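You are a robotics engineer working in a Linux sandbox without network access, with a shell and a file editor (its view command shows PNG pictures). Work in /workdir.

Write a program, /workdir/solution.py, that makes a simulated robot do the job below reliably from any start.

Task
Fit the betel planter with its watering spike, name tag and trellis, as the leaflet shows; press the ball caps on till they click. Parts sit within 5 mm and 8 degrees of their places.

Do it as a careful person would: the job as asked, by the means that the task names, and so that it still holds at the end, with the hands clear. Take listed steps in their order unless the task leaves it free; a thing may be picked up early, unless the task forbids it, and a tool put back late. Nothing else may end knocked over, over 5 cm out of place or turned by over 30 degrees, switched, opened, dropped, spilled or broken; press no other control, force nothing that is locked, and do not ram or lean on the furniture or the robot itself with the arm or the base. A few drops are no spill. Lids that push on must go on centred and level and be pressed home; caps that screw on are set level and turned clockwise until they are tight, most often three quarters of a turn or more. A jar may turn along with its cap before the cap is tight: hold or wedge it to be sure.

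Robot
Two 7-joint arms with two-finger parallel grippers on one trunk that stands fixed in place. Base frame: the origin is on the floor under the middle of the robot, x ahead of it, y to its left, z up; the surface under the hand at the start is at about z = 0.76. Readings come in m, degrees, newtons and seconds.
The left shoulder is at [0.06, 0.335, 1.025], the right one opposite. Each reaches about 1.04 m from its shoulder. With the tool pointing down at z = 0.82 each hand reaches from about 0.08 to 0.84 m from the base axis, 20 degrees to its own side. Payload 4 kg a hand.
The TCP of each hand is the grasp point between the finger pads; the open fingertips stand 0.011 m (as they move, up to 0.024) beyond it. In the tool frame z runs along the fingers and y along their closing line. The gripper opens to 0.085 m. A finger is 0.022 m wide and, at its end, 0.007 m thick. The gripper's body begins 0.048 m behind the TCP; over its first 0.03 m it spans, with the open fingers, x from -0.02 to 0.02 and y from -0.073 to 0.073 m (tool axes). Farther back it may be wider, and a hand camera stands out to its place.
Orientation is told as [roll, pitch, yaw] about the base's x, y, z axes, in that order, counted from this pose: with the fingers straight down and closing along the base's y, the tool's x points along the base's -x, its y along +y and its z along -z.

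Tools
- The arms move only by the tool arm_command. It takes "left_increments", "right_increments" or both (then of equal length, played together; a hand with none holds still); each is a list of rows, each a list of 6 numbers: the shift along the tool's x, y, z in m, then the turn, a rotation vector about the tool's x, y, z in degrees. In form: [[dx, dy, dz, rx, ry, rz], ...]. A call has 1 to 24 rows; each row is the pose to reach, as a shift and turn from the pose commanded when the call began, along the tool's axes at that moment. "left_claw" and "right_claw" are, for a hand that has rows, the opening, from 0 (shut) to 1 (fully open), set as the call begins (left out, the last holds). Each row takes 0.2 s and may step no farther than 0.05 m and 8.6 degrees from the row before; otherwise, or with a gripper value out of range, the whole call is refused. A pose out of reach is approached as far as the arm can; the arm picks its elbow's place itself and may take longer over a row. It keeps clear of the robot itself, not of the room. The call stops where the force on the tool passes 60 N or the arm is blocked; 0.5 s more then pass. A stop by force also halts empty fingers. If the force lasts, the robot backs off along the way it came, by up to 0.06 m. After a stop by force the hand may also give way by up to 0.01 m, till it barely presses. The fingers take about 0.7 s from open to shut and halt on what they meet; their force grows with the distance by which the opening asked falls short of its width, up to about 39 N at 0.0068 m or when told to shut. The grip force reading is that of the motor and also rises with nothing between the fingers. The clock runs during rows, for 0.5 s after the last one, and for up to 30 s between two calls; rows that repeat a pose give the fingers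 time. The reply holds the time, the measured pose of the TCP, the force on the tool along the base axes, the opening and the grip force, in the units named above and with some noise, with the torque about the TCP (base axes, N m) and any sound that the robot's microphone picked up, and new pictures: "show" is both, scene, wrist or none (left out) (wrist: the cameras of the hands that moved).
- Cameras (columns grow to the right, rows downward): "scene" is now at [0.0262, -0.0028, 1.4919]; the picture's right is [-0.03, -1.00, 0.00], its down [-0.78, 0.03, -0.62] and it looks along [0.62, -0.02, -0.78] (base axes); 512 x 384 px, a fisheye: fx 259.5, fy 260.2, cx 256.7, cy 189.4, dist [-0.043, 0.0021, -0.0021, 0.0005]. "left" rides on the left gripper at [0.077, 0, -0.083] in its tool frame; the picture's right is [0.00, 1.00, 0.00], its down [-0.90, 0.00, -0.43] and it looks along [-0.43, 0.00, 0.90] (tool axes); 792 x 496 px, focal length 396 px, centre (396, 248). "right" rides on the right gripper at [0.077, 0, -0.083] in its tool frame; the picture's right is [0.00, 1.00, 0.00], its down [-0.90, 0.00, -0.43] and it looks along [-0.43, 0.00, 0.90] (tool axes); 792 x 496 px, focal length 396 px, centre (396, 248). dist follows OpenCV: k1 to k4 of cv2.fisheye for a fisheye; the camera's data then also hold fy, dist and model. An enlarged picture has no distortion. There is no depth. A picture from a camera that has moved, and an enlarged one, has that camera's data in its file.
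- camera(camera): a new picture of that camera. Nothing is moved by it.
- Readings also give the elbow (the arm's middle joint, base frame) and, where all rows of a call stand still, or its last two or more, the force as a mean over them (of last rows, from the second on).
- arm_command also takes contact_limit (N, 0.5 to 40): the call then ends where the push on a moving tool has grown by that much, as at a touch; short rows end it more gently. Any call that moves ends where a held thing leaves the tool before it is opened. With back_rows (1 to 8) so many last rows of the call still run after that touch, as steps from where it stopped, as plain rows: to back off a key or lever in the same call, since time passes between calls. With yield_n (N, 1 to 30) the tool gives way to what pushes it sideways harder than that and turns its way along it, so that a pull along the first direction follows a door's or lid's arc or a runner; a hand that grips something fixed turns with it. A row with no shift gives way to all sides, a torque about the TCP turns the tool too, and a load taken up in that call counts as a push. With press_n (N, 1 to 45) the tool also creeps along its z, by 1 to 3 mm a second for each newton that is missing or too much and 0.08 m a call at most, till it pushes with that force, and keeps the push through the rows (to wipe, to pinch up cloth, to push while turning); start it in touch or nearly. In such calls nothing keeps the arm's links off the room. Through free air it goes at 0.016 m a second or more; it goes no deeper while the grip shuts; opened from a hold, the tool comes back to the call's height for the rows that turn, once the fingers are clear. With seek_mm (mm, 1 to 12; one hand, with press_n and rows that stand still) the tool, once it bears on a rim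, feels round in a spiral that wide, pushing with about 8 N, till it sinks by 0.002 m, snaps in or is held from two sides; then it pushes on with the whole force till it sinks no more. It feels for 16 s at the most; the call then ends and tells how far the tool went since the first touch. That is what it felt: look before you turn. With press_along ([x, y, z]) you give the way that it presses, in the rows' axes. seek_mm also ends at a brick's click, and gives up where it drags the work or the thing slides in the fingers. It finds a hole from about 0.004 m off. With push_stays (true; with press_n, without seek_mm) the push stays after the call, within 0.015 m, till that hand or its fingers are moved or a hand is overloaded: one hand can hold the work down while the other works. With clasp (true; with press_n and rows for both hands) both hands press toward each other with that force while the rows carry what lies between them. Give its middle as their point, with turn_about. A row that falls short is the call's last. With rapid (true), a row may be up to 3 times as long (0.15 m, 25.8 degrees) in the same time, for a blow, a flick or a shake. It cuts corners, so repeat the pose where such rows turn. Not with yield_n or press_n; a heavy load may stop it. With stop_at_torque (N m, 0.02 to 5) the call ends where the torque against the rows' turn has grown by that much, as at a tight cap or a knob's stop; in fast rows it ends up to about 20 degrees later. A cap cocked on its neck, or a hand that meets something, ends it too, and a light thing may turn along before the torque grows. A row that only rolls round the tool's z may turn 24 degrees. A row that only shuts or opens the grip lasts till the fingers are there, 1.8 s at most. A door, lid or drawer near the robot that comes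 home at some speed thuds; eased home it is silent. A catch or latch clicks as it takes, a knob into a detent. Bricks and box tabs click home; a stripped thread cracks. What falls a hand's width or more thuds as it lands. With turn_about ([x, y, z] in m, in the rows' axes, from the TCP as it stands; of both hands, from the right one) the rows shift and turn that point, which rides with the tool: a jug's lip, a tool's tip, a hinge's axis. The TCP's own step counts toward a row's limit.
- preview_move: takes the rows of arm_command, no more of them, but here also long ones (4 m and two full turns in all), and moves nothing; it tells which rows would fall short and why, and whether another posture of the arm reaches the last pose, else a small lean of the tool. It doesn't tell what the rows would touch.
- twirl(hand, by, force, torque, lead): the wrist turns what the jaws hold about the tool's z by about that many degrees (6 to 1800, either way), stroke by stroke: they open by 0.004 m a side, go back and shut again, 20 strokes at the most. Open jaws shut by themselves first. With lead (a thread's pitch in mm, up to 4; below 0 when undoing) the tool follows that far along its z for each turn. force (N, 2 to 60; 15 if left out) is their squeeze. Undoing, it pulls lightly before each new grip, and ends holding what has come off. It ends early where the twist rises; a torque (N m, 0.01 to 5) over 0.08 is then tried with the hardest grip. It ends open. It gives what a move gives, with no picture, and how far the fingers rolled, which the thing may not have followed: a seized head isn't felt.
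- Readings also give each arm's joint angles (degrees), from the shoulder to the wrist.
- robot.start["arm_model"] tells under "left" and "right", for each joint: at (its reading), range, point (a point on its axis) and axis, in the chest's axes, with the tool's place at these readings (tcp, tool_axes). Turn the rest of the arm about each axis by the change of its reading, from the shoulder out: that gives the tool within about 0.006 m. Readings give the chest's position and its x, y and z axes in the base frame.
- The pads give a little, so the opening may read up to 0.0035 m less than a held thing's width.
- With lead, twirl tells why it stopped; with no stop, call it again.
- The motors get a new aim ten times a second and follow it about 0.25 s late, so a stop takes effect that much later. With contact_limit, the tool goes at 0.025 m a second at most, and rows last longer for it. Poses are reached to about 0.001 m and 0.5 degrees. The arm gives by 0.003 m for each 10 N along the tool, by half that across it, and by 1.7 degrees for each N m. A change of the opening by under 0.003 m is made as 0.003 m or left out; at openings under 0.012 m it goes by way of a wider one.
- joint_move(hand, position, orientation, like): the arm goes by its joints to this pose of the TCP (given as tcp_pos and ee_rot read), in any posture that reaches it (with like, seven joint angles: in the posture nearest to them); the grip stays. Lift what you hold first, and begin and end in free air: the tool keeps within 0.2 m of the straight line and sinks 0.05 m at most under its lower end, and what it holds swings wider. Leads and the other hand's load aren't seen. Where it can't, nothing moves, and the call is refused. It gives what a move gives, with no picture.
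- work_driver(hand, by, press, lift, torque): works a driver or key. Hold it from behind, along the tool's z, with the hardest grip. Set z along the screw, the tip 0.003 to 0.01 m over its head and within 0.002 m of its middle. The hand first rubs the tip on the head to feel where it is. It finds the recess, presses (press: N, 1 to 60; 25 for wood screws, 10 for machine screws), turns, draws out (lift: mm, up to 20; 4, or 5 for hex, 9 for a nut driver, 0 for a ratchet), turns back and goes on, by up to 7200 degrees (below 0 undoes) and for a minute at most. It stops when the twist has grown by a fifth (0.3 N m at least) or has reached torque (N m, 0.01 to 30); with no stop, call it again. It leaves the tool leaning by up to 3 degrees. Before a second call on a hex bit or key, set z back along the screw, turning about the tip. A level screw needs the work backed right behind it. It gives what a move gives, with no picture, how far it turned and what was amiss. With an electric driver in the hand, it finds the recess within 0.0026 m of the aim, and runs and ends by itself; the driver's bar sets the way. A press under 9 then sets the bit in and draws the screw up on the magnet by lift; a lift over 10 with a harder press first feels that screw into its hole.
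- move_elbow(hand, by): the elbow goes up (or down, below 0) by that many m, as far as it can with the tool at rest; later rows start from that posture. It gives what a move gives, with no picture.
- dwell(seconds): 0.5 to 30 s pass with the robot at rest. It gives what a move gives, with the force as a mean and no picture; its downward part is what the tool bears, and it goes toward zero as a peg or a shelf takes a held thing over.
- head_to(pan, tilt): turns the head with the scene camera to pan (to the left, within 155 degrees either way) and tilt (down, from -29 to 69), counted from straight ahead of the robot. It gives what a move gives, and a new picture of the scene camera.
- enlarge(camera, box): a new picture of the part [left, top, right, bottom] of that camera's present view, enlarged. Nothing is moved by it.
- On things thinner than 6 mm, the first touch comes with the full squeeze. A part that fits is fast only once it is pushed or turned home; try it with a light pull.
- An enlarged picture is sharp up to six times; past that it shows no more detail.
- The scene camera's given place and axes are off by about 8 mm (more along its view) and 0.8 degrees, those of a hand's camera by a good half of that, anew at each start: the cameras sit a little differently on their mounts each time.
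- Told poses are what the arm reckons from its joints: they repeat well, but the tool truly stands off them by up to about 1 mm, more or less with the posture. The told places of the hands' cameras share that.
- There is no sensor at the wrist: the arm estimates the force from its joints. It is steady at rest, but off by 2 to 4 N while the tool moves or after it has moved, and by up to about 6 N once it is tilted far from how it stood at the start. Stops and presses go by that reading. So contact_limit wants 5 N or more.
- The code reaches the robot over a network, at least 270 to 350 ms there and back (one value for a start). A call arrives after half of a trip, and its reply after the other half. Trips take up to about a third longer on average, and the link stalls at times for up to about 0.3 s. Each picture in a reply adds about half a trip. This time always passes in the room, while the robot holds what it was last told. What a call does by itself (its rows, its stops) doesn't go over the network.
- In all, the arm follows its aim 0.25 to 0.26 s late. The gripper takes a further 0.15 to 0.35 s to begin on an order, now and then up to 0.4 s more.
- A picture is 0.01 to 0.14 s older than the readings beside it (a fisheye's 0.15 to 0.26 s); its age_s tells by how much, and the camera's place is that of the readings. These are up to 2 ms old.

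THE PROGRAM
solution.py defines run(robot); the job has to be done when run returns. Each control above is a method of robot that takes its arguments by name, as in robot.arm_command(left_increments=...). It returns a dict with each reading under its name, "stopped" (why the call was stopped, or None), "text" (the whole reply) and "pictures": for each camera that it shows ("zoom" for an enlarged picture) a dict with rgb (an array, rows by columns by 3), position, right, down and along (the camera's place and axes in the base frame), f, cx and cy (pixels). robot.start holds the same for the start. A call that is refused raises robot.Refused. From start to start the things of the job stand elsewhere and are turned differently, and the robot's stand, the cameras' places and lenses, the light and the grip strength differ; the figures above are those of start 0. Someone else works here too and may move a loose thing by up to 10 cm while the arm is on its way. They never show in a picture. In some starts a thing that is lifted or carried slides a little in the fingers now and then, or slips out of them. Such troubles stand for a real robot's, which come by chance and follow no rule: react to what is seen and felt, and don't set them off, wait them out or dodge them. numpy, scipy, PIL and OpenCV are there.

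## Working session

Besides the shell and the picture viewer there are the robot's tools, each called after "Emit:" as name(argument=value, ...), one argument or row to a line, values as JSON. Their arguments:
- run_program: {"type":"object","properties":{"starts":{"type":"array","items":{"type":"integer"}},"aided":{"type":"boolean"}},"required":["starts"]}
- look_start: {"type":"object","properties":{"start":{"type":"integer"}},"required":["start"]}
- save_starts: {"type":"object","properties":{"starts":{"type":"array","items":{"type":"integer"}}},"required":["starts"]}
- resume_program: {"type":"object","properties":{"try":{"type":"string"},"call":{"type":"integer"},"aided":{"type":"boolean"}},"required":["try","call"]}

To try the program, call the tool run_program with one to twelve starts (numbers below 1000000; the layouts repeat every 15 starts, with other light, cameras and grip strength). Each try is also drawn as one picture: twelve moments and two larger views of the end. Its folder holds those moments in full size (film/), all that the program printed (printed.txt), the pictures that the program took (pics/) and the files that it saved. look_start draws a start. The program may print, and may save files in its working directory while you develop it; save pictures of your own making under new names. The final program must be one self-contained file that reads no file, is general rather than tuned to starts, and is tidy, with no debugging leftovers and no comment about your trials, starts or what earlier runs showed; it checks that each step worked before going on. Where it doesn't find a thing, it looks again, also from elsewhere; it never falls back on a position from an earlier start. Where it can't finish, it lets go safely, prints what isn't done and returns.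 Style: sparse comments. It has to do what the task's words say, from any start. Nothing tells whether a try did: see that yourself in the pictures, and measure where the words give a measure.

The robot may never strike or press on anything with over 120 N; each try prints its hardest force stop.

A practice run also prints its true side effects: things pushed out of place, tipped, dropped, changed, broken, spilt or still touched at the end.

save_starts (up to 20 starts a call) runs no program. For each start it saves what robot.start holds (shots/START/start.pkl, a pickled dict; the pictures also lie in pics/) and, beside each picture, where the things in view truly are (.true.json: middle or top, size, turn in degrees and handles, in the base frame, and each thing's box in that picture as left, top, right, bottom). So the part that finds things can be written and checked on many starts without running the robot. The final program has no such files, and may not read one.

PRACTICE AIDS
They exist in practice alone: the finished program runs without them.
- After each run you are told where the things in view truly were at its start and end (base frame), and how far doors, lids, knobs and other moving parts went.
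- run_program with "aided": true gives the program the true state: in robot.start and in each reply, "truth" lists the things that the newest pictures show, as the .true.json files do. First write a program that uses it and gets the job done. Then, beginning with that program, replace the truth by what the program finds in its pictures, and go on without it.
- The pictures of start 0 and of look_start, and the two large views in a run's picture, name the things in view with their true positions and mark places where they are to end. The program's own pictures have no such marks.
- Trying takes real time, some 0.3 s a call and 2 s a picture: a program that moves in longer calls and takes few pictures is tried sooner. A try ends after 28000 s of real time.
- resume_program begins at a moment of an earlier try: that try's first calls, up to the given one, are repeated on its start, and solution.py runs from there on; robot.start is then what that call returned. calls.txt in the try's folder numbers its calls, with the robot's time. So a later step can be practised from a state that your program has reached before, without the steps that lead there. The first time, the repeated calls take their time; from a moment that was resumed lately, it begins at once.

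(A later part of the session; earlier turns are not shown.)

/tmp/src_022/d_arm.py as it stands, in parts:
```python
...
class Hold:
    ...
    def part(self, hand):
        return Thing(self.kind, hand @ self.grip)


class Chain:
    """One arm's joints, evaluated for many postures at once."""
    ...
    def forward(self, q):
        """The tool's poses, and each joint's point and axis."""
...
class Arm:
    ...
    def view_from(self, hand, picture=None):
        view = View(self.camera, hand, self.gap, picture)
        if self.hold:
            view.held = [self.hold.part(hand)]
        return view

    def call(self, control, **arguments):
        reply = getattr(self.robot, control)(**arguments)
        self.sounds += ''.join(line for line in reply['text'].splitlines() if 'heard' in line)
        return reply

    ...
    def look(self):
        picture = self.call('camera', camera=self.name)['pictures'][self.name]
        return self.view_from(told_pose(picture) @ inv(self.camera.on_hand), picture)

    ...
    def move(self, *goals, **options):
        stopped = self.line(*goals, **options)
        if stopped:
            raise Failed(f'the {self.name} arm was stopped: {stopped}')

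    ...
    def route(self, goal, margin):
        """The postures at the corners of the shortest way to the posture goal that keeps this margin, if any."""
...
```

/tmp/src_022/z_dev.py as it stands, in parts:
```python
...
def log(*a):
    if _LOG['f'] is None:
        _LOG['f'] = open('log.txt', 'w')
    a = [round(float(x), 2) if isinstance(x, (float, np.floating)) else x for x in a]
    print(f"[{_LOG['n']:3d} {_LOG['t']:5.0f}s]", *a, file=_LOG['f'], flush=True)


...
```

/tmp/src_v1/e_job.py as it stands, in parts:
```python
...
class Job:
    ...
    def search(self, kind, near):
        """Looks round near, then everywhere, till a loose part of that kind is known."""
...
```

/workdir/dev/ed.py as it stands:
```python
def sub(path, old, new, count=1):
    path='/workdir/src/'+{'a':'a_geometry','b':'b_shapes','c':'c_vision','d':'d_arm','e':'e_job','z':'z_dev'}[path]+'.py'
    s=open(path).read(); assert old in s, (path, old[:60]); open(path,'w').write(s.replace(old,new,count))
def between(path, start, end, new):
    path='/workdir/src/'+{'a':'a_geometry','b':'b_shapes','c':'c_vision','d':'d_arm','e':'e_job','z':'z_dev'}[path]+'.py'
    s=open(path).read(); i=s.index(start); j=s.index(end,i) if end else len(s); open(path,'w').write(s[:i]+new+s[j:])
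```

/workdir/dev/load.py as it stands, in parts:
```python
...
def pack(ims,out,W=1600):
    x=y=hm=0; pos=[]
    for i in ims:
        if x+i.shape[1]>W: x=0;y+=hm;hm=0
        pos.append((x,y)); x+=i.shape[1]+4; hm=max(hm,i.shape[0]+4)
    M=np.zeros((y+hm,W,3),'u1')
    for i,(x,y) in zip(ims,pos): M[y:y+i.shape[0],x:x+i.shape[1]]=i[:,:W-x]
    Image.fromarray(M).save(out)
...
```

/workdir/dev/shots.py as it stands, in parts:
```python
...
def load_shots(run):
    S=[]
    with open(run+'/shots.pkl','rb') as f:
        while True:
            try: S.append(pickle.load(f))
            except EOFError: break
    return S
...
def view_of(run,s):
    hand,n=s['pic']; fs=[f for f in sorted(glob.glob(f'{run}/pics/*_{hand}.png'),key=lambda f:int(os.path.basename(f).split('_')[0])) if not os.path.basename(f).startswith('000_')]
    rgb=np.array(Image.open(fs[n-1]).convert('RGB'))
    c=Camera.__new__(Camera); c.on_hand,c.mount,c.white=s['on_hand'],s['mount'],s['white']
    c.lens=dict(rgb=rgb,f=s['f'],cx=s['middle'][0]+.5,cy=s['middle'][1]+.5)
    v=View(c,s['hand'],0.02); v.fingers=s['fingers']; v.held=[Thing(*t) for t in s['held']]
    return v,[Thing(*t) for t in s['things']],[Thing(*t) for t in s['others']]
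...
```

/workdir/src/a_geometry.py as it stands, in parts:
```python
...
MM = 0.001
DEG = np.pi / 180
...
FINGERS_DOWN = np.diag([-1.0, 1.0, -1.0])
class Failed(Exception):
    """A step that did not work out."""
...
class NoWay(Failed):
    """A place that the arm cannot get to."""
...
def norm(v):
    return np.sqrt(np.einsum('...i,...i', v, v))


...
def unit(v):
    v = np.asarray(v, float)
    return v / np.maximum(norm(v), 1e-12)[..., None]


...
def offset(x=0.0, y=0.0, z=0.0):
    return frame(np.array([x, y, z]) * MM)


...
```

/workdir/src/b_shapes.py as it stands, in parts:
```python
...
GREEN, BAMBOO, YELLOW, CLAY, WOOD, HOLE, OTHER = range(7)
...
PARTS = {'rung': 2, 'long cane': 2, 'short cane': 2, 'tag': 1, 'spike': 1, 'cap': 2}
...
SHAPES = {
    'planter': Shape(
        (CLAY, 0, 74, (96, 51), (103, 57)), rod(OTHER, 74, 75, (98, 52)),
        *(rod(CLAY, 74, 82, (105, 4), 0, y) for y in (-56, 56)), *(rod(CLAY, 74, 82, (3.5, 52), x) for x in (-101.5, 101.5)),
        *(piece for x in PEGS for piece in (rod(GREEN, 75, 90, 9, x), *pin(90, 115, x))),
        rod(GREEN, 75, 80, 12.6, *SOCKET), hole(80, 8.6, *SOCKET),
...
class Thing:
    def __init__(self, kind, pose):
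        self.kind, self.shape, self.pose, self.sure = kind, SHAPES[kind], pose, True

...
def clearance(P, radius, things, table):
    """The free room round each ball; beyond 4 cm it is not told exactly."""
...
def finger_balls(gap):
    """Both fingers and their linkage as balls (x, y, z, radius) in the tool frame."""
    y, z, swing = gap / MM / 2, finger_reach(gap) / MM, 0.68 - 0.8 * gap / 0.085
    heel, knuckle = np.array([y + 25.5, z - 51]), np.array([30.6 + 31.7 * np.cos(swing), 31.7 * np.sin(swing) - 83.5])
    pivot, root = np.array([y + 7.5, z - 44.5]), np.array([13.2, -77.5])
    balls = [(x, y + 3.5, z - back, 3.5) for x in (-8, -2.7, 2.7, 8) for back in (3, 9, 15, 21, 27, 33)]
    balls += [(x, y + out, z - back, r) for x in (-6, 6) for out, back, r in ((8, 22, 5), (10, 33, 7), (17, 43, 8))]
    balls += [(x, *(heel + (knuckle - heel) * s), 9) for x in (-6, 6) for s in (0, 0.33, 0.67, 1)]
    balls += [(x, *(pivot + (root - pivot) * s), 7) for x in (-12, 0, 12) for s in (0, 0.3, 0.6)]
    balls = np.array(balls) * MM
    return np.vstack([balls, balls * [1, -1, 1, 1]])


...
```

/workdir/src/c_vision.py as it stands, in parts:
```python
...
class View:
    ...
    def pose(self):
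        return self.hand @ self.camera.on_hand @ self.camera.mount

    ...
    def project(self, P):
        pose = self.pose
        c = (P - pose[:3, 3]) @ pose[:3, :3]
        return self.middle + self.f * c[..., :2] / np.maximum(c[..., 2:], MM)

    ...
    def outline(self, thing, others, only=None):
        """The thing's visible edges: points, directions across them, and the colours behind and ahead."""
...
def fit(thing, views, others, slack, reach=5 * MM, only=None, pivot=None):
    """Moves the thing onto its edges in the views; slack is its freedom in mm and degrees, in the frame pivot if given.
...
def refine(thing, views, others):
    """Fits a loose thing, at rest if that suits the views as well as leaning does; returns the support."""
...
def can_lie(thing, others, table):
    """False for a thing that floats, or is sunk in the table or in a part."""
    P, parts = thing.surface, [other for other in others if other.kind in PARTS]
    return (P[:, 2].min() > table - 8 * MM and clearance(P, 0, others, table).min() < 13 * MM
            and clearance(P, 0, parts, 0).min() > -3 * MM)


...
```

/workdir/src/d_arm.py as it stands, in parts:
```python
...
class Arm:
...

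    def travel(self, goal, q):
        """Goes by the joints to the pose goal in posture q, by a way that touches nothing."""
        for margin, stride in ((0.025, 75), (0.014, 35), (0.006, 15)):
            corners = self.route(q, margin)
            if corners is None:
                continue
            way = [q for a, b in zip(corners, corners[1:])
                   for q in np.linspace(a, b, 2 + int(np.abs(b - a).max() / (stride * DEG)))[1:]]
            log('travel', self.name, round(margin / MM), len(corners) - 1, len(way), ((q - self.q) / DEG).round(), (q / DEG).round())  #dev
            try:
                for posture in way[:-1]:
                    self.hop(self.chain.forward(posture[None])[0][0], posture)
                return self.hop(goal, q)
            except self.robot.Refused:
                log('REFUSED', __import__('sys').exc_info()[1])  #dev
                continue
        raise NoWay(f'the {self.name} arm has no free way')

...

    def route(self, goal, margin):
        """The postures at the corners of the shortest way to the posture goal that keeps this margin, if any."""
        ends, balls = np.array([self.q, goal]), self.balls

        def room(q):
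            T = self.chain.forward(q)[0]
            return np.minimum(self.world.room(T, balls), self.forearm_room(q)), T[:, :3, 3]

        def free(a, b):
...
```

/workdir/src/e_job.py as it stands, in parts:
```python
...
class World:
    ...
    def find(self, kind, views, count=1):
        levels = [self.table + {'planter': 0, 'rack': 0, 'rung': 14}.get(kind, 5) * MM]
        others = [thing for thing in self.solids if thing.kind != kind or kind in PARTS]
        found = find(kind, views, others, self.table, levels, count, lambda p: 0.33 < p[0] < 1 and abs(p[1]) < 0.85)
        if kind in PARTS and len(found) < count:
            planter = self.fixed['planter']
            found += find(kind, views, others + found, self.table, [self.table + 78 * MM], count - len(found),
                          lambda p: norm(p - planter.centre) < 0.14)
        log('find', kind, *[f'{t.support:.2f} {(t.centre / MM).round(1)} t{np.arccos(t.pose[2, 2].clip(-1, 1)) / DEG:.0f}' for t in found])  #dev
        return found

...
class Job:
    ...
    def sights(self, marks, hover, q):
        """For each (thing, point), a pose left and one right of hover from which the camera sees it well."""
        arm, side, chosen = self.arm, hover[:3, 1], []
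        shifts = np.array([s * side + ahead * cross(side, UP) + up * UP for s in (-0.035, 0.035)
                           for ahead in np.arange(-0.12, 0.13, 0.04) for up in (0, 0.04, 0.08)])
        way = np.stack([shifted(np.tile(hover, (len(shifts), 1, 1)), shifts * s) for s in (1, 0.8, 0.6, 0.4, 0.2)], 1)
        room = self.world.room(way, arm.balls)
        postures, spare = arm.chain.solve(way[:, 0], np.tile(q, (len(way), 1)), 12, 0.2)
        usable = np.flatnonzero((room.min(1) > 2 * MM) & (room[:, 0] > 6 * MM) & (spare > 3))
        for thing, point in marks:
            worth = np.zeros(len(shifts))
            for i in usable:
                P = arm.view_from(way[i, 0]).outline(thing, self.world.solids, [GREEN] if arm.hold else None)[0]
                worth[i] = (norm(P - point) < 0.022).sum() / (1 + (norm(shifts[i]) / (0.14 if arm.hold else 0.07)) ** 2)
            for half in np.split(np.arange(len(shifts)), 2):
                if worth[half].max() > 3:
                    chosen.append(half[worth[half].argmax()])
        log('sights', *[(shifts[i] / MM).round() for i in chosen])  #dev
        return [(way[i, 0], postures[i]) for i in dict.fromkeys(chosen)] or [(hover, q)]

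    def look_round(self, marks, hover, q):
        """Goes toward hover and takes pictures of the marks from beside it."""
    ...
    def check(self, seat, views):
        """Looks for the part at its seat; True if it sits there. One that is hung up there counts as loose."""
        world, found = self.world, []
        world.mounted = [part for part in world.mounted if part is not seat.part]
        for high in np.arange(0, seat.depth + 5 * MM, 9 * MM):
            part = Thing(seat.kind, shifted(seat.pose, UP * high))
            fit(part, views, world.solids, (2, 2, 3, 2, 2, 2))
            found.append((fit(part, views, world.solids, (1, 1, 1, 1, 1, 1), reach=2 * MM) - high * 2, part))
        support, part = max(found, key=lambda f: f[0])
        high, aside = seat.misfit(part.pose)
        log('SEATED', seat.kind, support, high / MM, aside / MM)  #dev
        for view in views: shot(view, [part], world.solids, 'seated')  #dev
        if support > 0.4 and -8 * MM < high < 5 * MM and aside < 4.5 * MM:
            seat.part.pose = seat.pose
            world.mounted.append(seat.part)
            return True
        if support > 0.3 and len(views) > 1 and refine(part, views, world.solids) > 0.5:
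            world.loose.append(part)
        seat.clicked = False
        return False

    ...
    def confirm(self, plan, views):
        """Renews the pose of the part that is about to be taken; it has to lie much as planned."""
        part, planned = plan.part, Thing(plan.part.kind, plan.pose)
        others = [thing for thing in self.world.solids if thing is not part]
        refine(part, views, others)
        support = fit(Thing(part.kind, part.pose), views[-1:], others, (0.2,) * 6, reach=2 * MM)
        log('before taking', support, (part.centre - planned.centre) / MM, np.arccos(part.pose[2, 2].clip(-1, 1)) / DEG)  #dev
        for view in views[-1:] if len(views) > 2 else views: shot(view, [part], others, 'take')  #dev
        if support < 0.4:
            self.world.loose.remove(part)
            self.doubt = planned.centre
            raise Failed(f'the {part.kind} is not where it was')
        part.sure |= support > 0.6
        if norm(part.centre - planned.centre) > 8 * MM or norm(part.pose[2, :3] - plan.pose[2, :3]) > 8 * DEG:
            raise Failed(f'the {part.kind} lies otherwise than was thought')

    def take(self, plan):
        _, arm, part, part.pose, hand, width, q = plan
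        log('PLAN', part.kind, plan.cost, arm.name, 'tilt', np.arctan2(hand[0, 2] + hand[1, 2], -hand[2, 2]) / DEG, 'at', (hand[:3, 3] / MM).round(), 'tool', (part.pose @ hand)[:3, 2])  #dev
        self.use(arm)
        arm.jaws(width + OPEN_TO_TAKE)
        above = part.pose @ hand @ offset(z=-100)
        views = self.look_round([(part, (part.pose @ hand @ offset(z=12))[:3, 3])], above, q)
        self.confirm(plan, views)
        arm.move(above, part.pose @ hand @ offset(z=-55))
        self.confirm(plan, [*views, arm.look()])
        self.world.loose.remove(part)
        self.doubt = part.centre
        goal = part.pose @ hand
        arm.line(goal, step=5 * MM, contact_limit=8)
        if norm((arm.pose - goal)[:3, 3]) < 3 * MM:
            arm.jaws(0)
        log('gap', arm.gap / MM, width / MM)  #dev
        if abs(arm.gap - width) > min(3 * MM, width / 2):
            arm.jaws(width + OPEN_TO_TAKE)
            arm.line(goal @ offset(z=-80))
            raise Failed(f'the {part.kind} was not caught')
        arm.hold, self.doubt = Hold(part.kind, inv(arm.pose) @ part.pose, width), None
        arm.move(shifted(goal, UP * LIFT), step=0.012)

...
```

View /tmp/s.png

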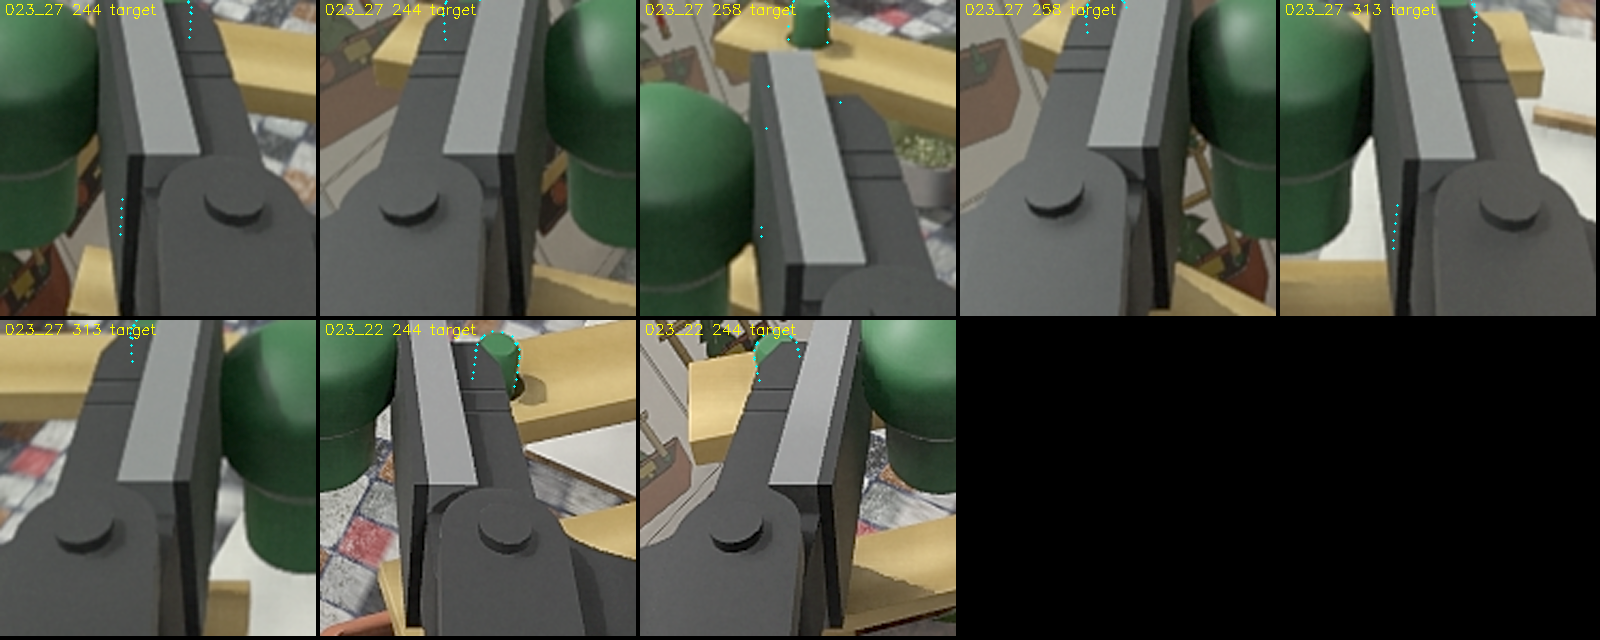

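```bash
cd /workdir && cat > dev/hops.py <<'E'
exec(open('/workdir/dev/shots.py').read().split("if __name__")[0])
def load_calls(run):
    S=[]
    with open(run+'/calls.pkl','rb') as f:
        while True:
            try: S.append(pickle.load(f))
            except EOFError: return S
rows=[]
for run in sorted(glob.glob(sys.argv[1])):
    n0=int(run.split('start')[1])%15
    start=pickle.load(open(f'/workdir/shots/{n0}/start.pkl','rb')); ch={h:Chain(start,h) for h in('left','right')}
    C=load_calls(run)
    for a,b in zip(C,C[1:]):
        if b[1]=='joint_move' and a[1]=='joint_move' and b[0]==a[0]+1 and not b[3].get('stopped') and a[2]['hand']==b[2]['hand']:
            h=b[2]['hand']; q0,q1=np.radians(a[3][h+'_joint angles']),np.radians(b[3][h+'_joint angles'])
            P=ch[h].forward(np.linspace(q0,q1,30))[0][:,:3,3]; d=unit(P[-1]-P[0]); r=P-P[0]
            dev=norm(r-(r@d)[:,None]*d).max(); sink=min(P[0,2],P[-1,2])-P[:,2].min()
            rows.append((np.abs(q1-q0).max()/DEG,b[3]['time']-a[3]['time'],dev/MM,sink/MM,norm(np.diff(P,axis=0)).sum()/MM,np.abs(q1/DEG-b[2]['like']).max(),run[5:]+':%d'%b[0],(q0/DEG).round(),((q1-q0)/DEG).round()))
A=np.array([r[:6] for r in rows]); print(len(A))
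for lo in range(0,90,10):
    m=(A[:,0]>=lo)&(A[:,0]<lo+10)
    if m.any(): print(lo,m.sum(),np.percentile(A[m,1],[0,25,50,75,95,100]))
ex=A[:,1]-(1.0+A[:,0]/30)
for i in np.argsort(-ex)[:40]: print('%.1f'%ex[i],A[i].round(1),*rows[i][6:])
print('largest sinks');
for i in np.argsort(-A[:,3])[:8]: print('%.1f'%ex[i],A[i].round(1),*rows[i][6:])
E
python dev/hops.py 'runs/02[23]_start*' | cut -c1-190
```

```text
874
0 28 [1.2  1.3  1.4  1.5  1.86 2.1 ]
10 83 [1.5  1.7  1.9  2.25 2.79 2.8 ]
20 89 [2.  2.2 2.3 2.5 2.8 3.2]
30 135 [2.3 2.7 2.8 3.  3.2 3.5]
40 197 [2.9 3.1 3.2 3.4 3.7 4.2]
50 208 [3.3 3.6 3.7 3.8 4.1 5.4]
60 108 [3.7  4.1  4.3  4.4  4.56 5.4 ]
70 25 [4.1 4.5 4.6 4.7 4.8 4.9]
2.4 [ 59.4   5.4  92.3  75.  218.8   1.6] 023_start22:254 [-62.  77. -94. 104.  12.  24.  66.] [ 47. -41.  43. -48.  -2.  59. -52.]
2.1 [ 69.9   5.4 151.7  12.6 817.6   4.1] 023_start29:259 [ -3.  51. -53.  49.  -4.  65.  61.] [-51. -50.  45.  47.   5.  14. -70.]
1.8 [ 96.    6.   62.5   0.  256.9  57.1] 023_start27:310 [-28.  50. -48.  81.   8.  63.  26.] [-28.  17. -27.  22. -56. -28.  96.]
1.7 [ 43.8   4.2  28.   11.4 110.8   1.7] 023_start14:252 [-30.  46. -55.  46.   6.  78. 101.] [ 17. -14.   5.  31.  44. -29.  36.]
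1.7 [ 50.8   4.4  20.3   2.5 221.1   0.9] 023_start20:201 [-50.  26. -30.  95.  -0.  67.  44.] [  1.  26. -27.  -1.   2. -11.  51.]
1.5 [ 43.9   4.   28.1  11.3 111.2   1.6] 022_start14:432 [-29.  47. -54.  44.   6.  79. 101.] [ 16. -15.   5.  32.  44. -30.  36.]
1.5 [ 69.1   4.8   3.2   0.  107.2   1.7] 023_start15:7 [-14.  19. -16.  78.   7.  82.  11.] [ -4.   2.  10.  -6.  -1.   2. -69.]
1.5 [ 60.8   4.5  74.8   2.9 328.5   2.7] 023_start18:271 [ 67.  13.  37.  99.  18.  42. -99.] [-61.  31. -61. -52. -27.   4. -47.]
1.5 [ 58.    4.4  48.3  29.4 239.5   1.8] 022_start12:250 [-20.  53. -42.  58.   3.  77.  23.] [-38.  31. -51.  38.  -2. -57.  58.]
1.4 [ 40.6   3.8  26.8   0.  331.4   0.7] 022_start11:201 [  2.  26. -31.  58.   8.  95.   1.] [ 14.  24.  -9.   5.   9. -34.  41.]
1.4 [ 58.7   4.4  94.   77.6 221.5   1.1] 022_start7:258 [-62.  77. -94. 104.  13.  24.  65.] [ 47. -41.  44. -47.  -4.  59. -51.]
1.4 [ 32.1   3.5  18.3   0.  300.9   0.3] 023_start22:364 [ 49.  54.   9.  45.  54.  81. -59.] [ 30.   8.  32.  -9.  11.  10. -32.]
1.4 [ 44.2   3.9  28.4  11.7 110.4   1.2] 023_start29:272 [-29.  47. -54.  45.   6.  79. 101.] [ 16. -14.   5.  32.  44. -29.  36.]
1.4 [ 32.5   3.5  18.9   0.  303.    1.1] 023_start22:381 [ 50.  54.  11.  45.  52.  80. -58.] [ 29.   7.  29.  -9.  13.  11. -32.]
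1.4 [74.9  4.9  1.5  0.  73.6  1.8] 023_start24:6 [-10.  18. -16.  78.   6.  83.  91.] [ -4.   1.   5.  -3.   1.   0. -75.]
1.4 [ 51.4   4.1  41.2   0.  231.2   2.1] 022_start14:467 [-17.  20. -45.  84.  -3.  69.  88.] [  1.  41. -18. -51.   7.  21. -13.]
1.4 [ 33.4   3.5  18.5   0.  301.7   0.8] 023_start22:415 [ 49.  54.   8.  45.  55.  82. -59.] [ 30.   8.  33.  -9.   9.   9. -31.]
1.4 [ 60.5   4.4 109.4 105.8 259.4   0.8] 022_start1:357 [-28.   8. -51.  87.  -2.  80. -17.] [-53.  52. -54.  34.  27. -60.  52.]
1.4 [ 51.6   4.1  24.6   0.  179.2   2.7] 023_start22:318 [ 14.  47. -60.  36.  -6.  92.  17.] [ 12. -11.  17.  28.  31. -18. -52.]
1.4 [ 70.4   4.7  63.    0.  393.3   4.9] 023_start21:225 [-17.  22. -28.  74.  -4.  69. -43.] [-35.  12.  -5.  45. -30. -70. -66.]
1.4 [ 67.5   4.6 161.    0.  840.6   5.6] 022_start14:344 [  6.  52. -44.  46.   0.  67.  58.] [-58. -51.  37.  50.   1.  11. -67.]
1.3 [ 73.5   4.8   6.    0.  151.    2. ] 023_start22:277 [ 17.  48. -18.  21.  15.  99.  -5.] [  4. -32. -13.  68.  33. -35. -74.]
1.3 [ 64.8   4.5 100.4  79.8 244.7   1. ] 023_start20:304 [-19.  31. -52.  59.  12.  84.   1.] [-63.  30. -50.  57.  16. -65.  32.]
1.3 [ 71.3   4.7 105.6  85.7 265.7   1.7] 023_start29:334 [-24.  31. -51.  60.   8.  86.   4.] [-71.  31. -57.  62.  16. -63.  31.]
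1.3 [74.3  4.8  1.6  0.  75.2  1. ] 023_start24:7 [-14.  20. -11.  75.   6.  84.  16.] [ -5.   2.   4.  -3.   1.   1. -74.]
1.3 [65.6  4.5  3.2  0.  69.   0.8] 022_start14:829 [ 14.  30. -19.  52.  18.  85.  -3.] [-11.   6.  -1.  -9. -11.  15.  66.]
1.3 [ 71.7   4.7  99.2  95.9 298.5   0.9] 023_start27:44 [ -1.  49. -24.  43.   3.  90.  22.] [-32.  20. -54.  56.  -3. -72.  53.]
1.3 [ 71.9   4.7  30.8   0.  302.8  16.1] 023_start29:2 [-6. 10. -6. 82.  0. 85. 62.] [-36. -10.  10.  14.   0.  -7. -72.]
1.3 [ 66.2   4.5  37.    0.  343.7   3.5] 022_start14:457 [ 10.   7. -11.  78.   8.  84.  55.] [ 26.  25.  46.  35.   6. -64.  66.]
1.3 [ 72.3   4.7  27.7   0.  285.6  15.3] 023_start20:2 [-10.   9. -10.  89.   2.  80.  63.] [-33.  -8.  12.   7.  -1.  -2. -72.]
1.3 [ 72.6   4.7 114.8  91.9 274.5   0.3] 022_start13:297 [-23.  32. -50.  56.  13.  90.  -3.] [-73.  32. -59.  66.  13. -66.  37.]
1.3 [ 69.6   4.6 152.   13.3 817.9   4.2] 022_start14:419 [ -3.  51. -55.  49.  -2.  64.  60.] [-51. -50.  47.  46.   3.  14. -70.]
1.3 [66.6  4.5  5.4  0.  73.4  1.8] 023_start14:34 [12. 38. -9. 68. 19. 66. -4.] [ 10.   3.  10.  10.  13. -21. -67.]
1.3 [ 75.8   4.8  19.9   0.  242.2   8.5] 022_start12:2 [-26.  11. -22.  91.   6.  78.  66.] [-24. -10.  18.   5.  -5.   1. -76.]
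1.3 [ 72.8   4.7  41.4   0.  361.3   8.2] 023_start24:79 [-16.  27. -18.  69.  17.  75.  63.] [-34. -26.  14.  26. -16.   3. -73.]
1.3 [69.9  4.6  1.3  0.  57.8 19.2] 022_start14:2 [-22.   3.  17.  90.  -1.  85. -79.] [-18.  -2. -10.   5.   1.  -6.  70.]
1.3 [69.9  4.6  1.3  0.  57.8 19.2] 023_start14:2 [-22.   3.  17.  90.  -1.  85. -79.] [-18.  -2. -10.   5.   1.  -6.  70.]
1.3 [ 64.1   4.4  63.6   1.5 290.5   1.5] 022_start7:245 [-30.  52. -41.  81.   2.  62.  -1.] [-28.  26. -54.  15.  13. -34.  64.]
1.3 [ 61.2   4.3  67.2   6.3 522.5   9. ] 023_start15:299 [ 12.  12.   9. 103. -36.  24.  16.] [-61. -12. -12.  -7.  37.  55. -26.]
1.3 [ 70.3   4.6  26.3   0.  315.6   0.4] 023_start15:57 [ -4.  26. -30.  80.  10.  72.  34.] [-23.  21.   8. -24.  -4.  11.  70.]
largest sinks
1.4 [ 60.5   4.4 109.4 105.8 259.4   0.8] 022_start1:357 [-28.   8. -51.  87.  -2.  80. -17.] [-53.  52. -54.  34.  27. -60.  52.]
1.3 [ 71.7   4.7  99.2  95.9 298.5   0.9] 023_start27:44 [ -1.  49. -24.  43.   3.  90.  22.] [-32.  20. -54.  56.  -3. -72.  53.]
1.3 [ 72.6   4.7 114.8  91.9 274.5   0.3] 022_start13:297 [-23.  32. -50.  56.  13.  90.  -3.] [-73.  32. -59.  66.  13. -66.  37.]
1.0 [ 70.7   4.4 106.   85.9 266.1   0.3] 023_start14:319 [-24.  32. -52.  60.   9.  86.   4.] [-71.  32. -56.  62.  17. -63.  30.]
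1.3 [ 71.3   4.7 105.6  85.7 265.7   1.7] 023_start29:334 [-24.  31. -51.  60.   8.  86.   4.] [-71.  31. -57.  62.  16. -63.  31.]
1.1 [ 63.7   4.2 100.1  84.2 217.6   1.5] 022_start2:298 [-32.  30. -52.  62.  12.  85.  -1.] [-55.  31. -51.  55.  15. -64.  35.]
1.3 [ 64.8   4.5 100.4  79.8 244.7   1. ] 023_start20:304 [-19.  31. -52.  59.  12.  84.   1.] [-63.  30. -50.  57.  16. -65.  32.]
1.4 [ 58.7   4.4  94.   77.6 221.5   1.1] 022_start7:258 [-62.  77. -94. 104.  13.  24.  65.] [ 47. -41.  44. -47.  -4.  59. -51.]
```

```bash
cd /workdir && grep -B1 REFUSED runs/02[023]_start*/log.txt | grep travel | sed -E 's/ +/ /g; s/runs.//; s/.log.txt//' | cut -c1-150; python - <<'E'
exec(open('/workdir/dev/shots.py').read().split("if __name__")[0])
run='runs/023_start27'; ims=[]
for s in load_shots(run):
    if s['name']=='target' and s['call'] in (244,):
        v,things,others=view_of(run,s); im=cv2.resize(v.rgb,None,fx=2,fy=2,interpolation=cv2.INTER_CUBIC); im=(255*(im/255.)**0.6).astype('u1')
        for b in v.fingers:
            u=v.project(b[None,:3])[0]*2; r=2*v.f*b[3]/((b[:3]-v.eye)@v.pose[:3,2])
            cv2.circle(im,(int(u[0]),int(u[1])),int(r),(0,255,255),1)
        ims.append(im[350:,300:1300]); break
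pack(ims,'/tmp/s.png',1000)
E
```

```text
020_start7-[315 557s] travel left 25 1 1 [-37. -57. -22. 24. -32. -20. -18.] [-44. -60. -62. 113. -32. 32. -21.]
020_start7-[316 557s] travel left 14 1 2 [-37. -57. -22. 24. -32. -20. -18.] [-44. -60. -62. 113. -32. 32. -21.]
020_start7-[318 560s] travel left 6 1 2 [-19. -29. -11. 12. -16. -10. -8.] [-44. -60. -62. 113. -32. 32. -21.]
022_start1-[325 600s] travel left 25 3 3 [ 84. 16. 71. 45. 64. 5. -85.] [ 75. 80. 49. 85. 75. 88. -147.]
022_start1-[327 605s] travel left 14 2 3 [ 54. 26. 42. 44. 44. -21. -75.] [ 75. 80. 49. 85. 75. 88. -147.]
022_start11-[272 499s] travel left 25 2 2 [-36. 42. -48. -16. -54. 13. -67.] [-58. 76. -71. 86. -36. 64. -65.]
022_start11-[274 503s] travel left 14 1 1 [ -2. 26. -13. -22. -11. 6. -27.] [-58. 76. -71. 86. -36. 64. -65.]
022_start13-[ 76 177s] travel right 25 1 1 [-69. -53. 23. 36. -10. 30. -47.] [-58. 1. -13. 95. 1. 78. -10.]
023_start15-[321 659s] travel left 25 3 3 [-33. 33. -61. -34. -46. 36. 58.] [-25. 76. -72. 49. -33. 85. 94.]
023_start15-[324 665s] travel left 14 1 2 [-20. 46. -37. -17. -23. -1. 48.] [-25. 76. -72. 49. -33. 85. 94.]
023_start15-[326 668s] travel left 6 1 2 [-10. 23. -18. -9. -11. -0. 24.] [-25. 76. -72. 49. -33. 85. 94.]
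023_start22-[304 624s] travel right 25 3 3 [-40. 25. -69. 6. -42. 13. 51.] [-20. 84. -77. 57. -26. 67. 103.]
023_start22-[306 628s] travel right 14 2 3 [-41. 39. -67. 6. -41. -1. 50.] [-20. 84. -77. 57. -26. 67. 103.]
023_start22-[326 671s] travel right 25 2 3 [ 114. 40. 114. -41. 47. 43. -135.] [ 81. 72. 38. 48. 62. 90. -110.]
023_start22-[343 709s] travel right 25 2 3 [ 114. 41. 114. -41. 47. 43. -135.] [ 81. 72. 38. 48. 62. 90. -110.]
023_start22-[360 748s] travel right 25 2 3 [ 114. 41. 114. -41. 47. 43. -135.] [ 81. 72. 38. 48. 62. 90. -110.]
023_start22-[377 786s] travel right 25 2 3 [ 114. 41. 114. -41. 47. 43. -135.] [ 81. 72. 38. 48. 62. 90. -110.]
023_start22-[394 825s] travel right 25 2 3 [ 114. 40. 114. -41. 47. 43. -135.] [ 81. 72. 38. 48. 62. 90. -110.]
023_start22-[411 862s] travel right 25 2 3 [ 114. 41. 114. -41. 48. 43. -135.] [ 81. 72. 38. 48. 62. 90. -110.]
023_start22-[428 900s] travel right 25 2 3 [ 114. 41. 114. -41. 47. 43. -135.] [ 81. 72. 38. 48. 62. 90. -110.]
023_start24-[238 499s] travel left 25 1 1 [-27. 27. -68. 1. -31. -10. 43.] [-34. 86. -80. 50. -24. 62. 101.]
```

View /tmp/s.png

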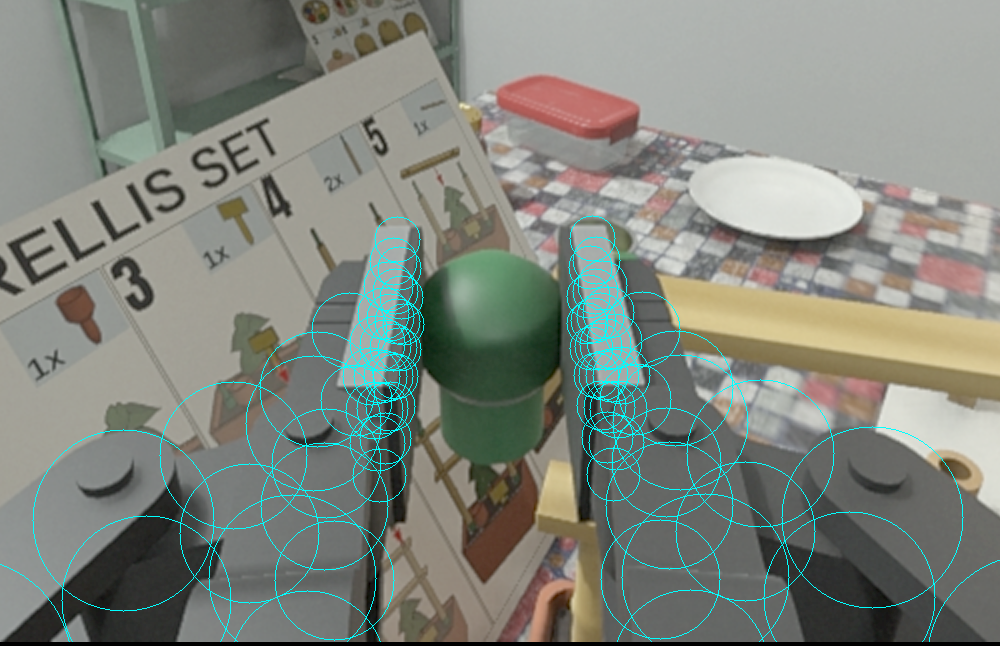

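```bash
cd /workdir && python - <<'E'
import re,glob,numpy as np
R={}
for f in sorted(glob.glob('runs/02[23]_start*/log.txt')):
    if '023_start22' in f: continue
    for l in open(f):
        m=re.search(r'measure (\w+(?: cane)?) ([\d.]+) \[(.*?)\] \[(.*?)\]',l)
        if m: R.setdefault(m[1],[]).append((float(m[2]),np.linalg.norm(np.array(m[3].split(),float)[:2]),f[5:-8]+l[:4]))
for k,r in R.items():
    a=np.array([x[:2] for x in r]); print(k,len(a),'support',np.percentile(a[:,0],[0,2,5,25,50]),'shift',np.percentile(a[:,1],[50,90,98,100]).round(1))
    print('   ',[(x[0],round(x[1],1),x[2]) for x in sorted(r)[:7]], [(x[0],round(x[1],1),x[2]) for x in sorted(r,key=lambda x:-x[1])[:4]])
E
python - <<'E'
exec(open('/workdir/dev/ed.py').read())
sub('b',"for out, back, r in ((8, 22, 5), (10, 33, 7), (17, 43, 8))]","for out, back, r in ((8, 15.5, 5), (8, 22, 5), (10, 33, 7), (17, 43, 8))]")
sub('b',"    balls += [(x, y + out, z - back, r) for x in (-6, 6) for out, back, r in (","    balls += [(x, y + out, z - back, r) for x in (-6, 6)\n              for out, back, r in (")
between('d',"    def travel(self, goal, q):","    def route(self","""    def hops(self, a, b, stride):
        \"\"\"Postures from a to b, so close together that the tool goes nearly straight between them.\"\"\"
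        start, middle, end = self.chain.forward(np.linspace(a, b, 3))[0][:, :3, 3]
        bulge = norm(middle - (start + end) / 2)
        return np.linspace(a, b, 2 + int(max(np.abs(b - a).max() / (stride * DEG), np.sqrt(bulge / 0.02))))[1:]

    def travel(self, goal, q):
        \"\"\"Goes by the joints to the pose goal in posture q, by a way that touches nothing.\"\"\"
        for margin, stride in ((0.025, 70), (0.014, 30), (0.006, 15)):
            corners = self.route(q, margin)
            if corners is None:
                continue
            way = np.vstack([self.hops(a, b, stride) for a, b in zip(corners, corners[1:])])
            log('travel', self.name, round(margin / MM), len(corners) - 1, len(way), ((q - self.q) / DEG).round(), (q / DEG).round())  #dev
            try:
                for pose, posture in zip([*self.chain.forward(way)[0][:-1], goal], way):
                    self.hop(pose, posture)
                return
            except self.robot.Refused:
                log('REFUSED', (self.q / DEG).round(), (posture / DEG).round())  #dev
                if np.abs(q - self.q).max() < 20 * DEG:
                    return self.move(goal)
        raise NoWay(f'the {self.name} arm has no free way')

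    def hop(self, goal, q):
        orientation = Rotation.from_matrix(goal[:3, :3] @ FINGERS_DOWN).as_euler('xyz', degrees=True)
        self.reply = self.call('joint_move', hand=self.name, position=goal[:3, 3].tolist(),
                               orientation=orientation.tolist(), like=(q / DEG).tolist())
        self.aim = self.pose if self.reply['stopped'] else goal
        if np.abs(self.q - q).max() > 12 * DEG: log('POSTURE OFF', ((self.q - q) / DEG).round(), (q / DEG).round())  #dev
        if self.reply['stopped']:
            raise Failed(f'the {self.name} arm was stopped: {self.reply["stopped"]}')

""")
sub('e',"""        others = [thing for thing in self.solids if thing.kind != kind or kind in PARTS]
""","""        others = [thing for thing in self.solids if kind in PARTS or thing.kind != kind]
        if kind == 'planter':
            others = self.loose
""")
sub('c',"""    return (P[:, 2].min() > table - 8 * MM and clearance(P, 0, others, table).min() < 13 * MM
            and clearance(P, 0, parts, 0).min() > -3 * MM)""","""    return (P[:, 2].min() > table - 8 * MM and clearance(P, 0, others, table).min() < 13 * MM
            and (thing.kind not in PARTS or clearance(P, 0, parts, 0).min() > -3 * MM))""")
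sub('e',"""for s in (-0.035, 0.035)
                           for ahead in np.arange(-0.12, 0.13, 0.04) for up in (0, 0.04, 0.08)])""","""for s in (-0.06, -0.035, 0.035, 0.06)
                           for ahead in np.arange(-0.16, 0.13, 0.04) for up in (0, 0.04, 0.08)])""")
sub('e',"""                P = arm.view_from(way[i, 0]).outline(thing, self.world.solids, [GREEN] if arm.hold else None)[0]
""","""                view = arm.view_from(way[i, 0])
                view.fingers[:, 3] += 3 * MM
                P = view.outline(thing, self.world.solids, [GREEN] if arm.hold else None)[0]
""")
sub('b',"self.kind, self.shape, self.pose, self.sure = kind, SHAPES[kind], pose, True","self.kind, self.shape, self.pose, self.sure, self.close_ups = kind, SHAPES[kind], pose, True, []")
sub('e',"""        refine(part, views, others)
        support = fit(Thing(part.kind, part.pose), views[-1:]""","""        part.close_ups = part.close_ups[-3:] + views
        refine(part, part.close_ups, others)
        support = fit(Thing(part.kind, part.pose), views[-1:]""")
sub('e',"for view in views[-1:] if len(views) > 2 else views: shot","for view in views: shot")
sub('e',"self.confirm(plan, [*views, arm.look()])","self.confirm(plan, [arm.look()])")
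sub('e',"""        views = self.look_round([(part, (part.pose @ hand @ offset(z=12))[:3, 3])], above, q)
        self.confirm(plan, views)
""","""        self.confirm(plan, self.look_round([(part, (part.pose @ hand @ offset(z=12))[:3, 3])], above, q))
""")
E
sed -n 40,80p dev/offline.py; grep "POSTURE OFF" runs/02[23]_*/log.txt | grep -v '\[  [0-9] ' | sed -E 's/ +/ /g' | cut -c6-120
```

```text
planter 76 support [0.62   0.635  0.6675 0.76   0.79  ] shift [0.6 1.3 2.2 2.2]
    [(0.62, np.float64(0.5), '023_start24[117'), (0.63, np.float64(0.2), '023_start21[117'), (0.64, np.float64(0.7), '023_start20[113'), (0.66, np.float64(2.2), '022_start2[ 95'), (0.67, np.float64(0.7), '023_start27[ 47'), (0.7, np.float64(0.4), '022_start10[114'), (0.7, np.float64(0.5), '022_start12[125')] [(0.75, np.float64(2.2), '022_start2[ 44'), (0.66, np.float64(2.2), '022_start2[ 95'), (0.77, np.float64(2.1), '023_start27[ 93'), (0.81, np.float64(2.0), '023_start27[ 70')]
long cane 76 support [0.43   0.58   0.64   0.7775 0.81  ] shift [0.8 1.6 1.9 2.6]
    [(0.43, np.float64(1.5), '023_start18[192'), (0.55, np.float64(1.1), '023_start18[167'), (0.61, np.float64(0.3), '023_start20[142'), (0.64, np.float64(0.6), '022_start14[335'), (0.64, np.float64(0.8), '023_start14[155'), (0.65, np.float64(0.2), '022_start1[195'), (0.65, np.float64(0.8), '022_start2[144')] [(0.8, np.float64(2.6), '023_start27[145'), (0.78, np.float64(1.9), '023_start27[145'), (0.78, np.float64(1.9), '023_start27[190'), (0.78, np.float64(1.9), '023_start27[168')]
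short cane 79 support [0.21  0.334 0.409 0.71  0.81 ] shift [1.1 2.1 3.9 6.8]
    [(0.21, np.float64(4.1), '023_start27[244'), (0.25, np.float64(3.7), '023_start27[313'), (0.4, np.float64(0.8), '023_start29[312'), (0.4, np.float64(6.8), '023_start27[258'), (0.41, np.float64(1.5), '023_start14[295'), (0.48, np.float64(3.0), '023_start27[327'), (0.58, np.float64(0.7), '022_start12[289')] [(0.4, np.float64(6.8), '023_start27[258'), (0.21, np.float64(4.1), '023_start27[244'), (0.25, np.float64(3.7), '023_start27[313'), (0.72, np.float64(3.3), '023_start27[220')]
    w=job.world; t0=time.time(); msg=''
    for attempt in range(3):
        parts=sorted([p for p in w.loose if p.kind==seat.kind],key=lambda p:norm(p.centre-seat.pose[:3,3])); target=seat
        plan=next(filter(None,(job.plan(p,seat) for p in parts)),None)
        if not plan:
            plan,target=next(((pl,l) for p in parts for l in job.laybys(p.kind,p.centre) if (pl:=job.plan(p,l))),(None,None))
            if not plan: return msg+'NO PLAN'
        _,arm,part,part.pose,hand,width,q=plan
        msg+=f"{arm.name[0]}{'W' if width>.04 else ''} c{plan.cost:.1f} t{np.arctan2(hand[0,2]+hand[1,2],-hand[2,2])/DEG:.0f}"
        job.use(arm); arm.jaws(width+OPEN_TO_TAKE); above=part.pose@hand@offset(z=-100)
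        S=job.sights([(part,(part.pose@hand@offset(z=12))[:3,3])],above,arm.posture(above,q)); arm.travel(*S[0]); msg+=f' s{len(S)}'
        w.loose.remove(part); arm.jaws(width); arm.line(above,part.pose@hand); arm.hold=Hold(part.kind,inv(hand),width); arm.line(shifted(arm.aim,UP*LIFT))
        pl=job.easiest_placing(target)
        if not pl: return msg+' NO PLACING'
        hover=shifted(target.poses[pl[0]]@hand,UP*(target.depth+.018))
        if target is seat:
            S=job.sights([(t,e) for (t,_),e in zip(seat.mouths,seat.entries)],hover,arm.posture(hover,pl.q)); arm.travel(*S[0]); msg+=f'{len(S)}'
        else: arm.travel(hover,arm.posture(hover,pl.q))
        msg+=f' h{pl.shy/MM:.0f}' if pl.shy>2*MM else ''; arm.line(hover,shifted(target.poses[pl[0]]@hand,UP*pl.shy)); arm.hold=None; arm.jaws(width+OPEN_TO_LEAVE); arm.line(arm.aim@offset(z=-50))
        if target is seat: break
        part.pose=target.poses[pl[0]]; part=part.settled(); w.loose.append(part); msg+=f' LAID t{np.arccos(part.pose[2,2])/DEG:.0f} '
    seat.part.pose=seat.pose; w.mounted.append(seat.part)
    if seat.kind=='cap':
        global log
        out=[]; log=lambda *a: out.append(a) if a[0]=='PRESS' else None
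        job.check=lambda *a:True; Arm.look=lambda s:None
        def pd(s,f): s.sounds='snap'
        Arm.press_down=pd
        job.press(seat); msg+=f' P{out[0][1][0]}{out[0][3]}'; log=lambda *a:None
    return msg+f' {time.time()-t0:.0f}s'
if __name__=='__main__':
  for n in map(int,sys.argv[1:]):
    job=build(n); pl=job.world.fixed['planter'].pose; out=[]
    for seat in job.seats:
        try: out.append(seat.kind[:5]+':'+sim(job,seat))
        except Failed as f: out.append(seat.kind[:5]+':FAILED '+str(f)); job.arm.hold=None; job.world.mounted.append(seat.part)
    print(n,pl[:2,3],round(np.arctan2(pl[1,0],pl[0,0])/DEG),' | '.join(out),flush=True)
022_start1/log.txt:[366 685s] POSTURE OFF [13. -0. 13. 0. -0. -0. 1.]
022_start10/log.txt:[196 385s] POSTURE OFF [14. -1. 15. 1. -0. -0. 0.]
022_start11/log.txt:[277 508s] POSTURE OFF [ 14. -18. 37. 1. -30. 23. 18.]
022_start12/log.txt:[321 650s] POSTURE OFF [14. -0. 14. 0. -0. 0. 0.]
022_start2/log.txt:[307 569s] POSTURE OFF [12. -0. 12. 0. -0. -0. 0.]
022_start7/log.txt:[204 392s] POSTURE OFF [13. -1. 14. 0. -1. -0. 1.]
022_start7/log.txt:[316 595s] POSTURE OFF [15. -1. 16. 1. -0. -0. 0.]
023_start15/log.txt:[236 480s] POSTURE OFF [ -4. 3. -4. 15. 3. -14. -13.]
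023_start18/log.txt:[137 293s] POSTURE OFF [-21. 8. -11. 15. -6. -21. 37.]
023_start19/log.txt:[ 81 200s] POSTURE OFF [12. -0. 12. 0. -0. 0. 0.]
023_start19/log.txt:[202 396s] POSTURE OFF [12. -0. 12. 0. -0. 0. 1.]
023_start21/log.txt:[322 625s] POSTURE OFF [13. -0. 14. 0. -0. -0. 0.]
023_start24/log.txt:[241 506s] POSTURE OFF [ 5. -12. 36. 1. -38. 12. 14.]
023_start27/log.txt:[310 627s] POSTURE OFF [ 0. -19. 22. -0. -57. 10. 49.]
023_start29/log.txt:[343 694s] POSTURE OFF [14. -0. 15. 0. -0. -0. 0.]
```

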